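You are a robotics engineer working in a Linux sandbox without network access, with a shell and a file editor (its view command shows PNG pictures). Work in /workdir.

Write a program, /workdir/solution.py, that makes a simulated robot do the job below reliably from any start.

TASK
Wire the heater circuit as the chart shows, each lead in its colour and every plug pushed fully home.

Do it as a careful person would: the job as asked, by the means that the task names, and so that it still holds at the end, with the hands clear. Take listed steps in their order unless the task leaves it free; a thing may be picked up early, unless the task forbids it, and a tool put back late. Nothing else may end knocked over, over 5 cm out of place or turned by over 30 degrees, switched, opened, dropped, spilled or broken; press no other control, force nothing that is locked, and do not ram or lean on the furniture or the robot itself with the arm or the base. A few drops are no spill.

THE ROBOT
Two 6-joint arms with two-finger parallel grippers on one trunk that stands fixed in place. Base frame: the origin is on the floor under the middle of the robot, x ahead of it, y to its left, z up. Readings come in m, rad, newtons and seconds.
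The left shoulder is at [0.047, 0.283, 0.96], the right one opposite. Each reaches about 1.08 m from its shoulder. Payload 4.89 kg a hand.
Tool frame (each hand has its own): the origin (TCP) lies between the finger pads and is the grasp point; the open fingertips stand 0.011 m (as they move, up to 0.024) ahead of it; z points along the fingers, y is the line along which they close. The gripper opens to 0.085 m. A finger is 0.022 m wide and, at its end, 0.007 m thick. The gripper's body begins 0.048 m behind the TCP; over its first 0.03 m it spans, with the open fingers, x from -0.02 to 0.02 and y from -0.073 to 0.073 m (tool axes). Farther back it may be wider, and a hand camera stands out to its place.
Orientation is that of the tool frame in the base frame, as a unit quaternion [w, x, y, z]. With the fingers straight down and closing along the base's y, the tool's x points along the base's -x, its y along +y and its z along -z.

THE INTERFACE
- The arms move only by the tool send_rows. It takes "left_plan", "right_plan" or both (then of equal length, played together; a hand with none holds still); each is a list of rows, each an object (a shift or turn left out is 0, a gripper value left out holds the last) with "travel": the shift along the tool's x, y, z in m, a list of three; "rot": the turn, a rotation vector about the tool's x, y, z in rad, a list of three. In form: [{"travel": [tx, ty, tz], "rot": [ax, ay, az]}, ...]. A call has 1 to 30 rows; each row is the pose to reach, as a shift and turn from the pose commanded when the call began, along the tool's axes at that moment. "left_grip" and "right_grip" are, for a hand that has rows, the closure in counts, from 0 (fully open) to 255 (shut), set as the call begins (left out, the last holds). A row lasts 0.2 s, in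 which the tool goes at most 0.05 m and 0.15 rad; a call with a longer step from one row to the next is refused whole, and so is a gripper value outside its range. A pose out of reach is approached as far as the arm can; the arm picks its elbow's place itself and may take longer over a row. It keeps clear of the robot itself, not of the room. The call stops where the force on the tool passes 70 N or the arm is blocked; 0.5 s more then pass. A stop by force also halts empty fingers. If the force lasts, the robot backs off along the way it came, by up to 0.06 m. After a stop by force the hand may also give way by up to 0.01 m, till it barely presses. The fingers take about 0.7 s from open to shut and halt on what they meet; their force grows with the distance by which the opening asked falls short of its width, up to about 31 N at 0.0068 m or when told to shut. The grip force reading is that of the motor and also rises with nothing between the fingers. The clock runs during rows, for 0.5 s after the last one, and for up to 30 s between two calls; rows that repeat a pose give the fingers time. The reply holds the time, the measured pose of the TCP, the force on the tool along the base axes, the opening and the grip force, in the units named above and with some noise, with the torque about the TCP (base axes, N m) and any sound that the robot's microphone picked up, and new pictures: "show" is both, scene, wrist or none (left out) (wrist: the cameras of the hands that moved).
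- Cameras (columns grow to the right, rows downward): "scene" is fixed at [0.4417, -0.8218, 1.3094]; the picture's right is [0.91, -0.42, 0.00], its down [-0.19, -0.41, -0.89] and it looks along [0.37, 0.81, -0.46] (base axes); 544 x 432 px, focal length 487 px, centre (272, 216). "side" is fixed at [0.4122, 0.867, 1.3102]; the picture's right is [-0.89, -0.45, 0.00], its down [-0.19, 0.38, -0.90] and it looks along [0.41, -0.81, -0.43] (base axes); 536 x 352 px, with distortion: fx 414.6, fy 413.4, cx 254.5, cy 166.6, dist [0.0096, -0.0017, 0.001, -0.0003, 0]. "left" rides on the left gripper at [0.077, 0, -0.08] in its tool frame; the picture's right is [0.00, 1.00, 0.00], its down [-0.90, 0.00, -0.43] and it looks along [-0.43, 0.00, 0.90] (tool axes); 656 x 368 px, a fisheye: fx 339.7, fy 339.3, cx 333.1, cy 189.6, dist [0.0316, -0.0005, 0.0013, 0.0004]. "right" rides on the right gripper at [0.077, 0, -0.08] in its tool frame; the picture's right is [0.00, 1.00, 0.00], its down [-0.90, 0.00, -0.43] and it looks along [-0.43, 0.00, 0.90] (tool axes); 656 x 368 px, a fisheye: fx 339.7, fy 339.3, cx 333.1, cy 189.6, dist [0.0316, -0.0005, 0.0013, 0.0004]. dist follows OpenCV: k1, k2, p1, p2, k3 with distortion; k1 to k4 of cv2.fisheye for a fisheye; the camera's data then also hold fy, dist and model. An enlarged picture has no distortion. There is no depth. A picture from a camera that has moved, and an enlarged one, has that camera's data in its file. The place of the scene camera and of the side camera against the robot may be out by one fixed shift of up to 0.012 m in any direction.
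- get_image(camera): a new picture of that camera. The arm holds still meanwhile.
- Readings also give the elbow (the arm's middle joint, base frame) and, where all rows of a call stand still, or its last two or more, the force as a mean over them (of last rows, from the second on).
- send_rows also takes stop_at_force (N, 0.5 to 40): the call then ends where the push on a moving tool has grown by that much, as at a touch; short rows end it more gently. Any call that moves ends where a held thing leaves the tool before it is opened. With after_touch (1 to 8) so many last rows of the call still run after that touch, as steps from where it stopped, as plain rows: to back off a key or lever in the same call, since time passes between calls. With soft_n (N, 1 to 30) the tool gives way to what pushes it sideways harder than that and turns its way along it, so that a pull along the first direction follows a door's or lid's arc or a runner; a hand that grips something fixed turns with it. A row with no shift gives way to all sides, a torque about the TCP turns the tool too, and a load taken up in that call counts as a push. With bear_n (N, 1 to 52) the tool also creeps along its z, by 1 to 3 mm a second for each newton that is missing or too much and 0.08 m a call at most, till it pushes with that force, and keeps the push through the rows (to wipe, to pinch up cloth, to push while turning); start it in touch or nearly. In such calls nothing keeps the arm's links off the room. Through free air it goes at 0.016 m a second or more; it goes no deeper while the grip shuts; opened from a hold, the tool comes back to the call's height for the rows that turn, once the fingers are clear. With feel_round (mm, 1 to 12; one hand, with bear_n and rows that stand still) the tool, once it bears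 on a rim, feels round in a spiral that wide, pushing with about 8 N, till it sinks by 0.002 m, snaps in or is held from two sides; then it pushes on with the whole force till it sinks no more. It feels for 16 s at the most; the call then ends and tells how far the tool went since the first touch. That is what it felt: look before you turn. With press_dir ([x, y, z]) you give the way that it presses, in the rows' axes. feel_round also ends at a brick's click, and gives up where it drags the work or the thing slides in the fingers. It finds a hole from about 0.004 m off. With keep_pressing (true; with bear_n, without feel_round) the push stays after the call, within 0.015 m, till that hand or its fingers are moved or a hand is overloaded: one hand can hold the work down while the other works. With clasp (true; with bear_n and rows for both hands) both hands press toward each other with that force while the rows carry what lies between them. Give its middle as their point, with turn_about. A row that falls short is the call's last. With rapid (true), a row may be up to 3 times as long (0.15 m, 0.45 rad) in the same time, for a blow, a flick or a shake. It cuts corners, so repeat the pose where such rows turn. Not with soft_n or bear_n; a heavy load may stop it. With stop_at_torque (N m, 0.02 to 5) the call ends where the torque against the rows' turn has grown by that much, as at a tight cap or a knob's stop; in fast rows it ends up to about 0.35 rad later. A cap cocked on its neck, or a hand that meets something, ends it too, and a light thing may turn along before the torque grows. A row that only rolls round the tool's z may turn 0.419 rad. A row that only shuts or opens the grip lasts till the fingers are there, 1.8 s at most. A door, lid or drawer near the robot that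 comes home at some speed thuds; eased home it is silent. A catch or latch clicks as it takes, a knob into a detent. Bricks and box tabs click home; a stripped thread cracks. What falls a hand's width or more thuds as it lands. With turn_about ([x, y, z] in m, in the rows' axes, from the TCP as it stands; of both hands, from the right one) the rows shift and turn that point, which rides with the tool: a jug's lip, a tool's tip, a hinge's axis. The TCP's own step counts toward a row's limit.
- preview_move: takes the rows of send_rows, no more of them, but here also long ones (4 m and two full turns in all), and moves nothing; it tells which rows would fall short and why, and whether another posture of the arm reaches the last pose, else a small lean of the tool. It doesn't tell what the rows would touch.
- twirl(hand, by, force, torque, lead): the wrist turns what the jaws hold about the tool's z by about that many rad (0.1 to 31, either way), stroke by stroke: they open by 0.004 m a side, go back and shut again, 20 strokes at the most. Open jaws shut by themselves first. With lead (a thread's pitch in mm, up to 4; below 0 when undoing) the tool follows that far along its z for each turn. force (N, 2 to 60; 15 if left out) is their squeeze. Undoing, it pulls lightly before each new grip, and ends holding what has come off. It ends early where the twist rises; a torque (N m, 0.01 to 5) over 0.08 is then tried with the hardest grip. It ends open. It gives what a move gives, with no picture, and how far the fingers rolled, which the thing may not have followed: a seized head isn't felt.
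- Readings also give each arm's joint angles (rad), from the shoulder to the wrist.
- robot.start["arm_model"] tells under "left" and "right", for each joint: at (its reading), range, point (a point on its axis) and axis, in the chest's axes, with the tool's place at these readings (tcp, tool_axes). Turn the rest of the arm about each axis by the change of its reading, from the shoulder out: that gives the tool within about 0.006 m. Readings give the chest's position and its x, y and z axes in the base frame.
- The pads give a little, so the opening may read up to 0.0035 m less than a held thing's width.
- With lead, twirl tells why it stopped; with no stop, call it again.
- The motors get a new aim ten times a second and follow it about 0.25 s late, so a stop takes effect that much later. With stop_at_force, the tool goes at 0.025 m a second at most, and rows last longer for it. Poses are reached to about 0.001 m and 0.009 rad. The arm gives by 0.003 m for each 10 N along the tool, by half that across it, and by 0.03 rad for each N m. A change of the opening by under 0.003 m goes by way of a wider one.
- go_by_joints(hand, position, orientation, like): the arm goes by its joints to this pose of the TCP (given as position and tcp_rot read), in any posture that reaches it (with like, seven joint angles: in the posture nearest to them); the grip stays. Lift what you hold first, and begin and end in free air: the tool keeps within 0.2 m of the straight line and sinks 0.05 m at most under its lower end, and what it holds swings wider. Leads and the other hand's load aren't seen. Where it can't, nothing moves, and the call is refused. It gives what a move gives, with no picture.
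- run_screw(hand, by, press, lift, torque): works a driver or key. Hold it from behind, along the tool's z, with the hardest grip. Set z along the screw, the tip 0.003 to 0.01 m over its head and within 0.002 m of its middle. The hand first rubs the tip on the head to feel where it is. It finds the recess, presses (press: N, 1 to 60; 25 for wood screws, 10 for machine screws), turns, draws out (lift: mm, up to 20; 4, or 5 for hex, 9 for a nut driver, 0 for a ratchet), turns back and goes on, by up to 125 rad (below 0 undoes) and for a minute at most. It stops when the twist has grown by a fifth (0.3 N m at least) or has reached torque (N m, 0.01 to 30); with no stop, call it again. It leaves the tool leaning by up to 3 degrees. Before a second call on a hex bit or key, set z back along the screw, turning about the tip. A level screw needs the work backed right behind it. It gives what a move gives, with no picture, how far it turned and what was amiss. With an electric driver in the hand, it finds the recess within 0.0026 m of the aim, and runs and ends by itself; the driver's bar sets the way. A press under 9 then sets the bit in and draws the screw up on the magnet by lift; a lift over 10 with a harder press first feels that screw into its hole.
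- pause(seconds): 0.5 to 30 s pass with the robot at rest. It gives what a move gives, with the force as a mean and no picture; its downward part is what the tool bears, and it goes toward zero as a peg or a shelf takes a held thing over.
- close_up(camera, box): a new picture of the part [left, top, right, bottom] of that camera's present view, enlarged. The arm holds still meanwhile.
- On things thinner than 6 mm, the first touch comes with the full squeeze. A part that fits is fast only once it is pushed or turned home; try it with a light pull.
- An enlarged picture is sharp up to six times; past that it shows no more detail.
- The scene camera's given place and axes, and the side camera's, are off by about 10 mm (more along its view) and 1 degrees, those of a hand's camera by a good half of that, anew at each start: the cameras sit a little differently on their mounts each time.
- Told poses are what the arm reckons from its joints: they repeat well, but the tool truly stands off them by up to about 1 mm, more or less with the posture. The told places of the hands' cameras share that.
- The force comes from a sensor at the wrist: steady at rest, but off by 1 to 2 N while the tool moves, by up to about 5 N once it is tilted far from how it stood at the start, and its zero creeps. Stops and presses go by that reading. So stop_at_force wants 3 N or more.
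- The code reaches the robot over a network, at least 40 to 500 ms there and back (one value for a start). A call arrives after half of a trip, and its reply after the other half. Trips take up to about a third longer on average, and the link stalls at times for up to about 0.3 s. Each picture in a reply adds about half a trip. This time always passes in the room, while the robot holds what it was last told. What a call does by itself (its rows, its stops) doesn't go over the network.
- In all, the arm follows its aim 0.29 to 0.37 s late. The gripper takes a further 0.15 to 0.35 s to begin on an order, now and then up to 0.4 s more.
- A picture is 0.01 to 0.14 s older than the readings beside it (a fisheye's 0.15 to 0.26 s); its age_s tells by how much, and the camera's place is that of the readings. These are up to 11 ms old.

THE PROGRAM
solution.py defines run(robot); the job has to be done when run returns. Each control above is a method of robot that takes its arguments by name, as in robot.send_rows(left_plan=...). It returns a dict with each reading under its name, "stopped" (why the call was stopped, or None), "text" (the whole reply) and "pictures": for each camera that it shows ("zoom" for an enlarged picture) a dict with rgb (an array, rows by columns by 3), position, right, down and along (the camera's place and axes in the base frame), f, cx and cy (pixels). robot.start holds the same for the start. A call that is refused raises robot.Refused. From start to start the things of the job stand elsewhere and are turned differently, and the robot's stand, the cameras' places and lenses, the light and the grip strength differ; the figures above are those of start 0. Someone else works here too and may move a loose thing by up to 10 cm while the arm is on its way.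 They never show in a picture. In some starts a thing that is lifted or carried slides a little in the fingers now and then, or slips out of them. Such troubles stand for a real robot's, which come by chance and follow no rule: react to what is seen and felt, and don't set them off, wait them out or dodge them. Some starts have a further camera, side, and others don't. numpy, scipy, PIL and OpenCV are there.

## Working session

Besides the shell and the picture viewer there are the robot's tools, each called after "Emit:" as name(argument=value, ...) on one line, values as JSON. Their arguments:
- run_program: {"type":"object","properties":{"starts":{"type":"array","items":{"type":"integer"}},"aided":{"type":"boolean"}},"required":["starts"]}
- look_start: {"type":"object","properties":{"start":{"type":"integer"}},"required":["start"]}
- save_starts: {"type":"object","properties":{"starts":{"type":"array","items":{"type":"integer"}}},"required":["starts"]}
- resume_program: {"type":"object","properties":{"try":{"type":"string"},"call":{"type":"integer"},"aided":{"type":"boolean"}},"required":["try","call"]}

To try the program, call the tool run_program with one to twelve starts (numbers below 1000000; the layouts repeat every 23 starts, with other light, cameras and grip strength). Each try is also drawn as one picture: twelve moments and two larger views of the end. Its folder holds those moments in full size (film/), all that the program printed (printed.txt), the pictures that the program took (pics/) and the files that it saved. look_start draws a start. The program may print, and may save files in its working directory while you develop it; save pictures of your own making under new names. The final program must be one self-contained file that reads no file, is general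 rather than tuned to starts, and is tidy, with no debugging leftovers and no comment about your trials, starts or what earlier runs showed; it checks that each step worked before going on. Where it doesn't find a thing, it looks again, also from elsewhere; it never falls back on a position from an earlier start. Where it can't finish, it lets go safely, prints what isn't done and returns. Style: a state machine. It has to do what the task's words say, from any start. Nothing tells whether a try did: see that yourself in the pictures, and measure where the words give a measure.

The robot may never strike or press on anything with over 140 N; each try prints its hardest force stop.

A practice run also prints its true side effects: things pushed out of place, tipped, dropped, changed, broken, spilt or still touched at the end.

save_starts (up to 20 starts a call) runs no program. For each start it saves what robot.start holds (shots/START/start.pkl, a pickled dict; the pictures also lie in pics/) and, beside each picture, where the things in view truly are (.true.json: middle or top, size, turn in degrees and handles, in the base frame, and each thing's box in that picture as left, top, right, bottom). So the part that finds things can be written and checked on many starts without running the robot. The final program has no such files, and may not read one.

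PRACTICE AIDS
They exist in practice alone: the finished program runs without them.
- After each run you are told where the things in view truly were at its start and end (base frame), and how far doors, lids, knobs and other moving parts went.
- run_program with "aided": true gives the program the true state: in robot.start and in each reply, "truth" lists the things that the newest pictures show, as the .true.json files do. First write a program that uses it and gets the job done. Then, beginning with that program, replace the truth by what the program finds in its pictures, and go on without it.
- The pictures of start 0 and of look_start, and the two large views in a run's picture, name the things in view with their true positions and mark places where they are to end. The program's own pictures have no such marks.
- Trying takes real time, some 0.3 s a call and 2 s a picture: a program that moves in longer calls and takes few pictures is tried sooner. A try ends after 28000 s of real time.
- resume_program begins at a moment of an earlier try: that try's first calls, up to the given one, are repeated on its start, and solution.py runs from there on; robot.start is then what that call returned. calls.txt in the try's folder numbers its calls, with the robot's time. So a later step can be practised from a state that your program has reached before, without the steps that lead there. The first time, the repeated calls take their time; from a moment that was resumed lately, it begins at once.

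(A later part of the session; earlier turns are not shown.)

Emit:
run_program(starts=[0,17,3])

```text
start 0: the program ran to its end; ended at 506 s after 338 calls; force stops 0; side effects: none; picture: runs/015_start0/film.png
truly, at the start (base frame, m): red lead middle [0.855, 0.449, 0.743]; red plug middle [0.955, 0.476, 0.746], turned -107.0 degrees; red plug middle [0.922, 0.371, 0.746], turned -107.0 degrees; red lead middle [0.767, 0.278, 0.743]; red plug middle [0.858, 0.326, 0.746], turned -95.0 degrees; red plug middle [0.85, 0.216, 0.746], turned -95.0 degrees; black lead middle [0.734, -0.108, 0.743]; black plug middle [0.796, 0.024, 0.746], turned -73.0 degrees; black plug middle [0.863, -0.196, 0.746], turned -73.0 degrees; yellow lead middle [0.773, -0.37, 0.743]; yellow plug middle [0.861, -0.316, 0.746], turned -91.0 degrees; yellow plug middle [0.86, -0.426, 0.746], turned -90.0 degrees; blue lead middle [0.689, -0.071, 0.743]; blue plug middle [0.792, -0.077, 0.746], turned -125.0 degrees; blue plug middle [0.729, -0.167, 0.746], turned -125.0 degrees
truly, at the end (base frame, m): red lead middle [0.796, 0.133, 0.763]; red plug middle [0.88, 0.17, 0.785], turned -90.0 degrees; red plug middle [0.88, 0.095, 0.785], turned -90.0 degrees; red lead middle [0.804, 0.017, 0.771]; red plug middle [0.88, -0.03, 0.785], turned -90.0 degrees; red plug middle [0.88, 0.055, 0.785], turned -90.0 degrees; black lead middle [0.792, 0.074, 0.772]; black plug middle [0.88, -0.07, 0.785], turned -90.0 degrees; black plug middle [0.88, 0.21, 0.785], turned 90.0 degrees; yellow lead middle [0.816, -0.153, 0.767]; yellow plug middle [0.88, -0.235, 0.785], turned -90.0 degrees; yellow plug middle [0.88, -0.11, 0.785], turned -90.0 degrees; blue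 lead middle [0.824, -0.189, 0.766]; blue plug middle [0.88, -0.275, 0.785], turned -90.0 degrees; blue plug middle [0.88, -0.15, 0.785], turned -90.0 degrees
#265 [771s/389s] approach red (878,-30) FROM 4 left yaw 0 lean 14 -> 4 land [708, 169]
#290 [828s/430s] approach red (878,-30) FROM 4 left yaw 0 lean 14 -> 4 land [709, 109]
wall 13:08:38 944

start 17: the program ran to its end; ended at 377 s after 271 calls; force stops 0; side effects: none; picture: runs/015_start17/film.png
truly, at the start (base frame, m): red lead middle [0.647, 0.323, 0.742]; red plug middle [0.747, 0.344, 0.746], turned -110.0 degrees; red plug middle [0.709, 0.241, 0.746], turned -110.0 degrees; red lead middle [0.772, 0.186, 0.743]; red plug middle [0.856, 0.245, 0.746], turned -87.0 degrees; red plug middle [0.862, 0.136, 0.746], turned -87.0 degrees; black lead middle [0.745, -0.045, 0.742]; black plug middle [0.835, 0.079, 0.746], turned -85.0 degrees; black plug middle [0.856, -0.15, 0.746], turned -85.0 degrees; yellow lead middle [0.867, -0.458, 0.743]; yellow plug middle [0.964, -0.42, 0.746], turned -101.0 degrees; yellow plug middle [0.943, -0.528, 0.746], turned -101.0 degrees; blue lead middle [0.773, -0.3, 0.743]; blue plug middle [0.862, -0.247, 0.746], turned -91.0 degrees; blue plug middle [0.859, -0.357, 0.746], turned -91.0 degrees
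truly, at the end (base frame, m): red lead middle [0.83, 0.056, 0.783]; red plug middle [0.88, 0.12, 0.785], turned -90.0 degrees; red plug middle [0.878, 0.045, 0.785], turned 90.0 degrees; red lead middle [0.794, -0.037, 0.769]; red plug middle [0.88, 0.005, 0.785], turned -90.0 degrees; red plug middle [0.88, -0.08, 0.785], turned -90.0 degrees; black lead middle [0.745, -0.045, 0.742]; black plug middle [0.835, 0.079, 0.746], turned -85.0 degrees; black plug middle [0.856, -0.15, 0.746], turned -85.0 degrees; yellow lead middle [0.796, -0.222, 0.77]; yellow plug middle [0.88, -0.16, 0.785], turned -90.0 degrees; yellow plug middle [0.88, -0.285, 0.785], turned -90.0 degrees; blue lead middle [0.796, -0.262, 0.768]; blue plug middle [0.88, -0.2, 0.785], turned -90.0 degrees; blue plug middle [0.88, -0.325, 0.785], turned -90.0 degrees
Not done: no plug can be taken
wall 13:08:38 772

start 3: the program ran to its end; ended at 442 s after 308 calls; force stops 0; side effects: none; picture: runs/015_start3/film.png
truly, at the start (base frame, m): red lead middle [0.647, 0.215, 0.742]; red plug middle [0.715, 0.292, 0.746], turned -74.0 degrees; red plug middle [0.746, 0.186, 0.746], turned -74.0 degrees; red lead middle [0.745, 0.198, 0.743]; red plug middle [0.825, 0.263, 0.746], turned -83.0 degrees; red plug middle [0.838, 0.153, 0.746], turned -83.0 degrees; black lead middle [0.645, -0.129, 0.738]; black plug middle [0.727, 0.0, 0.746], turned -82.0 degrees; black plug middle [0.761, -0.227, 0.746], turned -81.0 degrees; yellow lead middle [0.836, -0.442, 0.743]; yellow plug middle [0.895, -0.358, 0.746], turned -67.0 degrees; yellow plug middle [0.938, -0.459, 0.746], turned -67.0 degrees; blue lead middle [0.759, -0.165, 0.746]; blue plug middle [0.852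, -0.133, 0.746], turned -99.0 degrees; blue plug middle [0.835, -0.241, 0.746], turned -99.0 degrees
truly, at the end (base frame, m): red lead middle [0.817, 0.104, 0.77]; red plug middle [0.88, 0.095, 0.785], turned -90.0 degrees; red plug middle [0.88, 0.17, 0.785], turned -90.0 degrees; red lead middle [0.827, 0.045, 0.772]; red plug middle [0.88, -0.03, 0.785], turned -90.0 degrees; red plug middle [0.88, 0.055, 0.785], turned -90.0 degrees; black lead middle [0.792, 0.074, 0.766]; black plug middle [0.88, -0.07, 0.785], turned -90.0 degrees; black plug middle [0.88, 0.21, 0.785], turned 90.0 degrees; yellow lead middle [0.794, -0.169, 0.78]; yellow plug middle [0.88, -0.235, 0.785], turned -90.0 degrees; yellow plug middle [0.88, -0.11, 0.785], turned 90.0 degrees; blue lead middle [0.796, -0.207, 0.772]; blue plug middle [0.88, -0.15, 0.785], turned -90.0 degrees; blue plug middle [0.88, -0.275, 0.785], turned -90.0 degrees
#199 [536s/273s] let_go z 10.4 open 2.1
wall 13:08:37 848
```

```bash
cd /workdir && ls && wc -l src/*.py dev/*.py && cat src/00_head.py src/10_geometry.py
```

```text
dev
lg.sh
mk.sh
mkres.py
montage.py
pics
runs
shots
show.py
solution.py
src
start0
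view
   46 src/00_head.py
  112 src/10_geometry.py
  187 src/20_sockets.py
  285 src/30_survey.py
  129 src/35_fit.py
   33 src/40_gripper.py
  139 src/50_arms.py
  205 src/60_plan.py
  221 src/70_job.py
   53 dev/base.py
   21 dev/e1.py
   30 dev/e2.py
   24 dev/e3.py
   10 dev/e4.py
   29 dev/e5.py
   31 dev/e6.py
   11 dev/e7.py
   13 dev/e8.py
   19 dev/e9.py
   20 dev/geo.py
   52 dev/lib.py
   63 dev/spy.py
   15 dev/t1.py
   22 dev/t10.py
   17 dev/t11.py
   11 dev/t12.py
   15 dev/t13.py
   44 dev/t2.py
    4 dev/t3.py
   19 dev/t4.py
   13 dev/t5.py
   16 dev/t6.py
   12 dev/t7.py
    8 dev/t8.py
   13 dev/t9.py
 1942 total
"""Wires the heater circuit: five leads, ten plugs, one plug at a time.

The hand cameras find the sockets, which also serve to calibrate them. Before
each plug the bench is surveyed anew; the plug is taken by its barrel, measured
in the fingers, pushed home, tried with a light pull and checked by eye.
Units are metres, radians, newtons and seconds, in the robot's base frame.
"""
import itertools
import math
from dataclasses import dataclass, replace

import cv2
import numpy as np
from scipy import ndimage, optimize
from scipy.spatial.transform import Rotation

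HANDS = ("left", "right")
SIDE = {"left": 1.0, "right": -1.0}
COLOURS = ("red", "black", "yellow", "blue")
UP = np.array([0.0, 0.0, 1.0])

# The sockets from the robot's left to its right, with the colours of their discs.
SOCKETS = (("supply -", "black"), ("supply +", "red"),
           ("ammeter +", "red"), ("ammeter -", "black"),
           ("heater +", "red"), ("heater -", "black"),
           ("heater V+", "yellow"), ("heater V-", "blue"),
           ("voltmeter +", "red"), ("voltmeter -", "black"))
# The chart: each lead's colour and the two sockets that it joins.
CHART = (("black", 0, 5), ("red", 1, 2), ("red", 3, 4), ("yellow", 6, 8), ("blue", 7, 9))
# The cases and the heater's block: the outer sockets under each, how far it reaches past
# them to the left and right, how far it stands back from the panel, and its height.
CASES = ((0, 1, 0.108, 0.024, 0.0, 0.122), (2, 3, 0.033, 0.033, 0.0, 0.137),
         (4, 7, 0.033, 0.033, 0.0, 0.082), (4, 7, -0.01, -0.01, 0.015, 0.17),
         (8, 9, 0.033, 0.033, 0.0, 0.137))
DISC_RADIUS, RING_RADIUS, HOLE_RADIUS = 0.0105, 0.00315, 0.0025
SOCKET_HEIGHT = 0.045

# A plug along its axis, measured from its middle.
PIN_TIP, BARREL_FRONT, BARREL_BACK, SLEEVE_END = 0.028, 0.010, -0.018, -0.028
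PIN_RADIUS, BARREL_RADIUS, CABLE_RADIUS = 0.002, 0.0058, 0.002


class GiveUp(Exception):
    """The job cannot be carried on."""


# ---------------------------------------------------------------- geometry

def unit(v):
    v = np.asarray(v, float)
    return v / np.linalg.norm(v, axis=-1, keepdims=True)


def turn(vector):
    return Rotation.from_rotvec(vector).as_matrix()


def heading(yaw, pitch=0.0):
    return np.array([math.cos(yaw) * math.cos(pitch), math.sin(yaw) * math.cos(pitch),
                     math.sin(pitch)])


def wrap(angle):
    return (angle + math.pi) % math.tau - math.pi


def hand_axes(yaw, lean):
    """Fingers down and closing across the heading yaw, their tips leaning that way."""
    return turn(yaw * UP) @ turn([0, -lean, 0]) @ np.diag([-1.0, 1.0, -1.0])


def nearest_to_rays(origins, directions):
    across = np.eye(3) - directions[:, :, None] * directions[:, None, :]
    return np.linalg.lstsq(across.sum(0), np.einsum("nij,nj->i", across, origins), rcond=None)[0]


def box_points(low, high, spacing):
    """A lattice of points that fills a box."""
    ranges = [np.linspace(a, b, math.ceil((b - a) / spacing) + 1) for a, b in zip(low, high)]
    return np.stack(np.meshgrid(*ranges, indexing="ij"), -1).reshape(-1, 3)


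def box_distance(points, boxes):
    """Each point's distance from the nearest of some boxes, below zero inside one."""
    least = np.full(points.shape[:-1], np.inf)
    for low, high in boxes:
        out = np.maximum(low - points, points - high)
        least = np.minimum(least, np.linalg.norm(np.maximum(out, 0), axis=-1) + np.minimum(out.max(-1), 0))
    return least


def plan_distance(points, others):
    """Each point's distance from the nearest of some others, as seen from above."""
    return np.linalg.norm(points[:, None, :2] - others[:, :2], axis=2).min(1, initial=np.inf)


def ramp(value, zero, one):
    return np.clip((value - zero) / (one - zero), 0, 1)


class View:
    """A picture with its camera. The columns of axes are right, down and along."""

    def __init__(self, picture):
        self.rgb = np.asarray(picture["rgb"])
        self.told_origin = np.array(picture["position"], float)
        self.told_axes = Rotation.from_matrix(
            np.array([picture[k] for k in ("right", "down", "along")], float).T).as_matrix()
        self.origin, self.axes = self.told_origin, self.told_axes
        self.focal = np.array([picture["f"], picture.get("fy", picture["f"])], float)
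        self.centre = np.array([picture["cx"], picture["cy"]], float) - 0.5
        self.fisheye = np.array(picture["dist"], float) if picture.get("model") == "fisheye" else None
        self.size = np.array(self.rgb.shape[1::-1])

    def correct(self, error):
        """Applies a mounting error: a shift and a turn in the camera's own axes."""
        self.origin = self.told_origin + self.told_axes @ error[:3]
        self.axes = self.told_axes @ turn(error[3:])
        return self

    def stretch(self, angle):
        k, a = self.fisheye, angle * angle
        return 1 + a * (k[0] + a * (k[1] + a * (k[2] + a * k[3])))

    def project(self, points):
        q = (np.asarray(points) - self.origin) @ self.axes
        if self.fisheye is None:
            scale = 1 / np.maximum(q[..., 2], 1e-4)
        else:
            radius = np.hypot(q[..., 0], q[..., 1]) + 1e-9
            angle = np.arctan2(radius, q[..., 2])
            scale = angle * self.stretch(angle) / radius
        return q[..., :2] * scale[..., None] * self.focal + self.centre

    def rays(self, pixels):
        xy = (np.asarray(pixels, float) - self.centre) / self.focal
        along = np.ones(xy.shape[:-1])
        if self.fisheye is not None:
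            radius = np.linalg.norm(xy, axis=-1) + 1e-9
            angle = radius
            for _ in range(8):
                angle = radius / self.stretch(angle)
            xy, along = xy * (np.sin(angle) / radius)[..., None], np.cos(angle)
        return unit(np.concatenate([xy, along[..., None]], -1)) @ self.axes.T

    def shows(self, pixels, margin=1):
        return np.all((pixels >= margin) & (pixels <= self.size - 1 - margin), axis=-1)


def sample(image, pixels):
    """Bilinear values of an image at an array of (column, row) places."""
    flat = np.asarray(pixels, np.float32).reshape(-1, 2)
    count = len(flat)
    flat = np.concatenate([flat, np.zeros((-count % 1024, 2), np.float32)]).reshape(-1, 1024, 2)
    values = cv2.remap(image, flat, None, cv2.INTER_LINEAR, borderMode=cv2.BORDER_REPLICATE)
    return values.reshape(-1, *image.shape[2:])[:count].reshape(pixels.shape[:-1] + image.shape[2:])
```

```bash
cd /workdir && cat src/70_job.py src/60_plan.py
```

```text
# ---------------------------------------------------------------- the job

# Survey poses of the left hand (x, y, z, lean); the right hand's are their mirror images.
INNER, MIDDLE, OUTER = (0.62, 0.11, 1.015, 0.17), (0.757, 0.26, 1.02, 0.0), (0.62, 0.42, 1.015, 0.17)
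# Shifts of those poses, for looking again from elsewhere.
OUTLOOKS = ((0.0, 0.0, 0.0), (-0.05, 0.03, 0.03), (0.03, -0.03, 0.05), (-0.09, 0.0, 0.08))
# Calibration views of a socket: yaw, tilt downward, roll and distance of the camera.
CALIBRATION_VIEWS = ((0, 0.8, 0, 0.24), (-0.45, 0.9, -0.5, 0.24), (-0.45, 0.6, 0.5, 0.22), (0, 0.45, 0, 0.2),
                     (0.45, 0.6, -0.5, 0.22), (0.45, 0.9, 0.5, 0.24), (0, 0.7, 0, 0.17))
CRUISE_HEIGHT, HOVER_HEIGHT = 0.22, 0.06
PIN_LENGTH = PIN_TIP - BARREL_FRONT
ARM_STIFFNESS, HOME_FORCE = 3300.0, 20.0
MOST_ROUNDS = 45


def survey_pose(hand, pose, outlook=0):
    x, y, z, lean = pose
    return np.array([x, SIDE[hand.name] * y, z]) + OUTLOOKS[outlook], hand_axes(0, lean)


def fly(paths, **options):
    """Moves hands briskly through the free air above the instruments."""
    if not play({hand: hand.rows(path, 0.09, 0.27) for hand, path in paths.items()}, rapid=True, **options):
        raise GiveUp("an arm was stopped in free air")


class Job:
    """The state machine. Each state is a method that returns the next state."""

    def __init__(self, robot):
        self.hands = [Hand(robot, name) for name in HANDS]
        self.row = None
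        self.sockets = {}
        self.wired = {}
        self.plugs = []
        self.setbacks = []
        self.survey = self.move = self.grip = self.hole = None
        self.outlook = self.rounds = self.misses = 0

    def run(self):
        state = self.calibrate
        while state:
            state = state()

    def sweep(self):
        """Pictures of the whole bench, three from each hand."""
        views = {hand: [] for hand in self.hands}
        stations = [(INNER, OUTER), (MIDDLE, MIDDLE), (OUTER, INNER)]
        if self.move and self.move.hand.name == "right":
            stations.reverse()
        for poses in stations:
            fly({hand: [survey_pose(hand, pose, self.outlook)] for hand, pose in zip(self.hands, poses)}, opening=WIDE)
            for hand in self.hands:
                views[hand].append(hide_fingers(hand.look()))
        return views

    def elsewhere(self, state, trouble):
        """Goes back to a state that looks, this time from other places."""
        self.outlook += 1
        if self.outlook == len(OUTLOOKS):
            raise GiveUp(trouble)
        return state

    def calibrate(self):
        views = self.sweep()
        discs = {hand: [d for view in views[hand] for d in find_discs(view, heading(0))] for hand in self.hands}
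        places = find_row(sum(discs.values(), []))
        if places is None:
            return self.elsewhere(self.calibrate, "the sockets were not found")
        yaw = Row(places).yaw
        for hand, socket in zip(self.hands[::-1], (6, 2)):
            for turned, tilt, roll, distance in CALIBRATION_VIEWS:
                fly({hand: [hand.pose_to_see(places[socket], heading(yaw + turned, -tilt), distance, roll)]})
                discs[hand] += find_discs(hand.look(), heading(yaw))
            fly({hand: [survey_pose(hand, OUTER)]}, rest=0)
            hand.camera_error, self.sockets[hand], miss = calibrate(name_discs(discs[hand], places, 0.025), places)
            if miss > 0.0006:
                return self.elsewhere(self.calibrate, "a camera could not be calibrated")
        left, right = (self.sockets[hand] for hand in self.hands)
        self.row = Row(np.vstack([left[:5], right[5:]]))
        self.outlook = 0
        return self.look_round

    def look_round(self):
        self.rounds += 1
        if self.rounds > MOST_ROUNDS:
            raise GiveUp("too many attempts")
        self.survey = Survey(self.row, sum(self.sweep().values(), []))
        self.wired = {k: colour for k, colour in self.wired.items() if self.survey.holds(k, colour)}
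        self.survey.find_leads(self.wired, self.plugs)
        self.plugs = self.survey.plugs
        return self.inspect if len(self.wired) == len(SOCKETS) else self.choose

    def choose(self):
        self.move = Planner(self.survey, self.hands, self.setbacks).best_move()
        if self.move is None:
            return self.elsewhere(self.look_round, "no plug can be taken")
        self.outlook = self.misses = 0
        return self.approach

    def above(self, place):
        return np.array([place[0], place[1], max(place[2], self.row.bench + CRUISE_HEIGHT)])

    def measure(self, hand, plug, spread):
        view = hand.look()
        shares = colour_shares(view, bench_colour(view, self.row))[..., COLOURS.index(plug.colour)]
        return fit_plug(view, plug, spread, np.ascontiguousarray(shares))

    def approach(self):
        move, hand = self.move, self.move.hand
        place, axes = grasp_pose(move.plug, move.yaw, move.lean, self.row.bench)
        other = self.hands[hand is self.hands[0]]
        halfway = (hand.aim[0] + self.above(place)) / 2, hand_axes(move.yaw / 2, move.lean)
        fly({hand: [halfway, (self.above(place), axes)], other: [survey_pose(other, OUTER)]}, opening=NARROW, rest=0)
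        if not hand.go((place + HOVER_HEIGHT * UP, axes), rest=1):
            return self.let_go
        plug = self.measure(hand, move.plug, (0.005, 0.004, 0.001, 0.08, 0.03))
        if plug.score < 0.8:
            return self.let_go
        move.yaw += plug.yaw - move.plug.yaw
        move.plug = plug
        return self.grasp

    def grasp(self):
        move, hand = self.move, self.move.hand
        place, axes = grasp_pose(move.plug, move.yaw, move.lean, self.row.bench)
        if not hand.go((place + 0.03 * UP, axes), (place + 0.015 * UP, axes), rest=0):
            return self.let_go
        feel = 0.005 * (move.plug.socket is None)
        rows = [(place + height * UP, axes) for height in np.r_[0.012:0.004:-0.003, 0.0045:-feel - 0.001:-0.0015]]
        touched = not play({hand: rows}, rest=0, stop_at_force=4)
        if hand.pose[0][2] > place[2] + 0.0075:
            return self.let_go
        hand.go((hand.pose[0] + 0.0005 * UP if touched else place, axes), opening=SHUT, rest=2)
        if not 0.009 < hand.opening < 0.0135:
            return self.let_go
        self.grip = Grip.of(move.plug, hand.pose)
        self.grip.offset[1] = 0.0
        self.wired.pop(move.plug.socket, None)
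        return self.carry

    def carry(self):
        move, hand = self.move, self.move.hand
        poses = [self.grip.pose(middle, yaw) for middle, yaw in move.route]
        rows = hand.rows(poses[:1], 0.005 if move.plug.socket is not None else 0.02)
        rows += hand.rows(poses[1:], 0.03, start=poses[0])
        if not play({hand: rows}) or hand.opening < 0.008:
            return self.let_go
        return self.align

    def align(self):
        move, hand, row = self.move, self.move.hand, self.row
        place, axes = hand.pose
        plug = Plug(move.plug.colour, place + axes @ self.grip.offset, row.yaw)
        socket = self.sockets[hand][move.socket]
        view = hand.look(np.array([plug.at(SLEEVE_END - 0.004), socket + 0.013 * UP]))
        plug = fit_plug(view, plug, (0.003, 0.0015, 0.002, 0.015, 0.08), held=True)
        self.hole, score = fit_socket(view, row, socket)
        self.grip = Grip.of(plug, view.tool)
        return self.insert

    def tip_at(self, depth):
        """The pose that puts the pin's tip so deep into its socket."""
        return self.grip.pose(self.hole + (depth - PIN_TIP) * self.row.inward, self.row.yaw)

    def push(self, free, *depths, step=0.003):
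        """Aims the pin's tip at these depths in turn. Returns the force against it and its true depth."""
        hand = self.move.hand
        hand.go(*map(self.tip_at, depths), step=step)
        tip = hand.pose[0] + hand.pose[1] @ self.grip.offset + PIN_TIP * self.row.inward
        return (free - hand.force) @ self.row.inward, (tip - self.hole) @ self.row.inward

    def insert(self):
        free = self.move.hand.force
        force, _ = self.push(free, -0.005, 0.005)
        if force > 8:
            self.push(free, -0.014)
            return self.let_go
        aim = PIN_LENGTH + HOME_FORCE / ARM_STIFFNESS + 0.001
        force, depth = self.push(free, aim)
        for _ in range(3):
            if force < HOME_FORCE - 4:
                aim += (HOME_FORCE - force) / ARM_STIFFNESS
                force, depth = self.push(free, aim)
        rest = aim - force / ARM_STIFFNESS
        pull, pulled = self.push(free, rest - 0.0011, step=0.004)
        self.move.hand.go(*map(self.tip_at, (aim, aim, rest + 0.0003)), step=0.004, rest=0)
        self.wired[self.move.socket] = self.move.plug.colour
        return self.release

    def withdraw(self):
        """Opens the fingers and takes the hand straight up."""
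        hand = self.move.hand
        hand.go(hand.aim, opening=NARROW, rest=0)
        self.grip = None
        place, axes = hand.aim
        yaw = self.move.yaw + wrap(math.atan2(-axes[0, 1], axes[1, 1]) - self.move.yaw)
        rows = hand.rows([(place + 0.02 * UP, axes)], 0.01)
        rows += hand.rows([(self.above(place + 0.02 * UP), axes)], 0.045, start=rows[-1])
        play({hand: rows}, rest=0)
        if 2.5 < abs(yaw) < 4:
            fly({hand: [(hand.aim[0], hand_axes(yaw / 2, self.move.lean))]}, rest=0)

    def release(self):
        self.withdraw()
        return self.look_round

    def let_go(self):
        self.setbacks.append(self.move)
        self.withdraw()
        return self.look_round

    def inspect(self):
        return None


def run(robot):
    try:
        Job(robot).run()
    except GiveUp as reason:
        print("Not done:", reason)
# ---------------------------------------------------------------- choosing the next plug

LEANS = (0.17, 0.26, 0.35, 0.43)
CARRY_HEIGHT = 0.09
STAND_OFF = PIN_TIP + 0.014
# A lead that hangs from a level plug has its other end so far behind that plug, and
# so much further down than its cable is long.
HANG_BACK, HANG_EXTRA = 0.085, 0.035


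@dataclass
class Grip:
    """How a plug sits in the fingers: its middle in the tool frame, and the lean that levels it."""
    offset: np.ndarray
    lean: float

    @classmethod
    def of(cls, plug, pose):
        place, axes = pose
        return cls((plug.middle - place) @ axes, math.asin(axes[:, 2] @ heading(plug.yaw)) - plug.pitch)

    def pose(self, middle, yaw):
        """The tool's pose that puts the plug's middle there, level and pointing that way."""
        axes = hand_axes(yaw, self.lean)
        return middle - axes @ self.offset, axes


@dataclass
class Move:
    """A plug, the hand that takes it with this yaw and lean, and its way to a socket.

    The route holds the plug's places and yaws. landing is where its other end is to be laid.
    """
    plug: Plug
    hand: Hand
    yaw: float
    lean: float
    socket: int
    route: list
    landing: np.ndarray


def grasp_pose(plug, yaw, lean, bench):
    """The fingers across the barrel, their tips as low as the bench allows."""
    axes, spot = hand_axes(yaw, lean), plug.at(GRIP_AT)
    floor = max(bench, spot[2] - 0.008)
    return spot - (floor + tip_depth(lean) - spot[2]) / math.cos(lean) * axes[:, 2], axes


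def swept_distance(points, pose):
    """How far points are from the space that the gripper sweeps on its way down to a pose."""
    below = points[:, None] - np.arange(0, 0.065, 0.005)[:, None] * UP
    return box_distance((below - pose[0]) @ pose[1], GRIPPER_BOXES).min(1, initial=np.inf)


class Planner:
    """Weighs the plugs of a survey against each other. setbacks are the moves that went wrong."""

    def __init__(self, survey, hands, setbacks):
        self.survey, self.row, self.hands, self.setbacks = survey, survey.row, hands, setbacks
        self.plugs = survey.plugs
        self.loose = [p for p in self.plugs if p.socket is None]
        self.taken = {p.socket: p for p in self.plugs if p.socket is not None}

    def targets(self, plug):
        """The sockets that a plug may go to, each with the one for its lead's other end."""
        pairs = [(a, b) for colour, a, b in CHART if colour == plug.colour]
        pairs += [(b, a) for a, b in pairs]
        if plug.mate and plug.mate.socket is not None:
            return [(a, b) for a, b in pairs if b == plug.mate.socket and a not in self.taken]
        pairs = [pair for pair in pairs if all(self.taken.get(k, plug) is plug for k in pair)]
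        rivals = [p for p in self.loose if p.colour == plug.colour and p not in (plug, plug.mate)]
        if len(pairs) > 2 and rivals:
            leftmost = np.mean([p.middle[1] for p in rivals]) < (plug.middle[1] + (plug.mate or plug).middle[1]) / 2
            pairs = pairs[0::2] if leftmost else pairs[1::2]
        return pairs

    def hindrance(self, plug, pose):
        """What it costs to take a plug with the tool at this pose, for all that is in the way."""
        if self.row.clearance(pose[0] + GRIPPER_POINTS @ pose[1].T).min() < 0.003:
            return math.inf
        cost = 0.0
        for other in self.plugs:
            cable = other.cable[plan_distance(other.cable, plug.middle[None]) < 0.12]
            cost += min(ramp(swept_distance(cable, pose), 0.005, 0.001).sum() * 0.6, 6)
            if other is plug:
                continue
            gap = (swept_distance(other.body, pose) - BODY_RADII).min()
            if other.socket is not None and (gap < 0.002 or plan_distance(plug.body, other.body).min() < 0.012):
                return math.inf
            cost += 16 * ramp(gap, 0.002, -0.003)
        return cost

    def unrest(self, spots, lead):
        """How bad each spot is for a loose plug to lie on till it is picked up."""
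        cost = 10 * ramp(self.row.clearance(spots), 0.11, 0.05) \
            + 12 * ramp(self.survey.value(self.survey.margin, spots), 0.06, 0.015)
        for other in self.plugs:
            if other not in lead:
                wired = other.socket is not None
                cost += 7 * ramp(plan_distance(spots, other.body), 0.075 if wired else 0.06, 0.02)
                cost += (5 if wired else 2) * ramp(plan_distance(spots, other.cable), 0.05, 0.01)
        for move in self.setbacks:
            if move.landing is not None:
                cost += 4 * ramp(plan_distance(spots, move.landing[None]), 0.07, 0.02)
        return cost

    def burial(self, plug, pair):
        """What it costs that the wired lead will hang over plugs of leads that are still loose."""
        ends = self.row.local(self.row.places[list(pair)])[:, 1]
        depth = 0.03 + (CABLE_LENGTH[plug.colour] - 0.5 * np.ptp(ends)) / 2

        def under(other):
            x, y, _ = self.row.local(other.middle)
            return other.socket is None and x > -depth and abs(y - ends.mean()) < np.ptp(ends) / 2 + 0.04

        return sum(4 if other.mate and under(other.mate) else 1.5
                   for other in self.loose if other not in (plug, plug.mate) and under(other))

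    def landings(self, plug, pair):
        """Where the other end may lie, with the cost, the best first; None leaves it where it is."""
        mate, row, length = plug.mate, self.row, CABLE_LENGTH[plug.colour]
        if mate and mate.socket is not None:
            return [(0.0, None)]
        here, there = row.local(row.places[list(pair)])[:, 1]
        x, y = np.meshgrid(np.arange(-0.20, -0.119, 0.02), np.arange(-length + 0.04, length - 0.039, 0.02))
        x, y = x[np.abs(y) > 0.095], y[np.abs(y) > 0.095]
        spots = row.place(x, here + y, 0.0)
        costs = 3 + self.unrest(spots, (plug, mate)) + 1.5 * (y * (there - here) < 0) \
            + 6 * np.abs(np.abs(y) - 0.6 * length) + 8 * ramp(-np.sign(row.places[pair[1], 1]) * spots[:, 1], 0.03, 0.12)
        options = [(costs[k], spots[k]) for k in np.argsort(costs)[:24:3]]
        if mate and plug.socket is None:
            span = plan_distance(row.place(np.array([-0.04, -0.09]), here, 0.0), mate.middle[None])
            if span.min() > 0.08 and span.max() < length - 0.045:
                options.append((self.unrest(mate.middle[None], (plug, mate))[0], None))
        return sorted(options, key=lambda option: option[0])

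    def route(self, plug, yaw, socket, landing):
        """The plug's places and yaws from where it is to just before a socket."""
        row = self.row
        x, y, _ = row.local(plug.middle)
        goal, swing = row.local(row.places[socket])[1], yaw - row.yaw
        way = []
        if plug.socket is not None:
            x = -STAND_OFF
            way.append((x, y, SOCKET_HEIGHT, swing))
        lane = -0.06 - 0.013 * abs(swing)
        way.append((x, y, CARRY_HEIGHT, swing))
        if landing is None:
            way += [(min(x, lane), y, CARRY_HEIGHT, swing),
                    ((min(x, lane) + lane) / 2, (y + goal) / 2, CARRY_HEIGHT, swing / 2)]
        else:
            x, spot, _ = row.local(landing) + [HANG_BACK, 0, 0]
            touch = CABLE_LENGTH[plug.colour] + HANG_EXTRA
            way += [(min(x, lane), y, 0.18, swing / 2), (x, y, touch + 0.055, 0), (x, spot, touch + 0.055, 0),
                    (x, spot, touch - 0.045, 0)]
        way += [(-0.06, goal, CARRY_HEIGHT, 0), (-STAND_OFF, goal, SOCKET_HEIGHT + 0.012, 0),
                (-STAND_OFF, goal, SOCKET_HEIGHT, 0)]
        return [(row.place(x, y, height), row.yaw + swing) for x, y, height, swing in way]

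    def passable(self, hand, grip, route):
        """Whether the arm gets along a route, clear of the cases, and can push the plug home."""
        for (start, first), (end, last) in zip(route, route[1:]):
            for share in (0.25, 0.5, 0.75, 1):
                place, axes = grip.pose(start + share * (end - start), first + share * (last - first))
                if self.row.clearance(place + GRIPPER_POINTS @ axes.T).min() < 0.004:
                    return False
        home = route[-1][0] + STAND_OFF * self.row.inward, route[-1][1]
        return all(hand.arm.reaches(grip.pose(middle, yaw)[0], yaw, grip.lean) for middle, yaw in [home] + route[:-2])

    def moves(self, plug, pair):
        """The first way found to bring a plug to the first socket of a pair, with its cost."""
        poses = {lean: grasp_pose(plug, plug.yaw, lean, self.row.bench) for lean in LEANS}
        hindrances = {lean: self.hindrance(plug, pose) + 3 * lean for lean, pose in poses.items()}
        hands = sorted(self.hands, key=lambda h: -SIDE[h.name] * (plug.middle[1] + self.row.places[pair[0], 1]))
        yaws = [yaw for yaw in (plug.yaw, plug.yaw - math.copysign(math.tau, plug.yaw)) if abs(yaw) < 3.6]
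        grasps = [(hand, lean, yaw) for lean in sorted(LEANS, key=hindrances.get) for hand in hands for yaw in yaws
                  if hindrances[lean] < 14 and hand.arm.reaches(poses[lean][0], yaw, lean)]
        for cost, landing in self.landings(plug, pair):
            for hand, lean, yaw in grasps:
                route = self.route(plug, yaw, pair[0], landing)
                if self.passable(hand, Grip.of(plug, poses[lean]), route):
                    return cost + hindrances[lean], Move(plug, hand, yaw, lean, pair[0], route, landing)
        return math.inf, None

    def best_move(self):
        """Finishes a lead before it starts another, and takes a plug out again only as a last resort."""
        options = []
        for plug in self.plugs:
            for pair in self.targets(plug):
                cost = 6 * sum(move.plug.near(plug) for move in self.setbacks) + 10 * ramp(plug.score, 0.6, 0.3)
                if plug.socket is not None:
                    cost += 8 + 3 * (pair[0] != plug.socket)
                elif not plug.mate or plug.mate.socket is None:
                    cost += 12 + self.burial(plug, pair) + 4 * abs(plug.middle[1] - self.row.places[pair[0], 1])
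                options.append((cost, plug, pair))
        least, best = math.inf, None
        for cost, plug, pair in sorted(options, key=lambda option: option[0]):
            if cost < least:
                extra, move = self.moves(plug, pair)
                if cost + extra < least:
                    least, best = cost + extra, move
        return best
```

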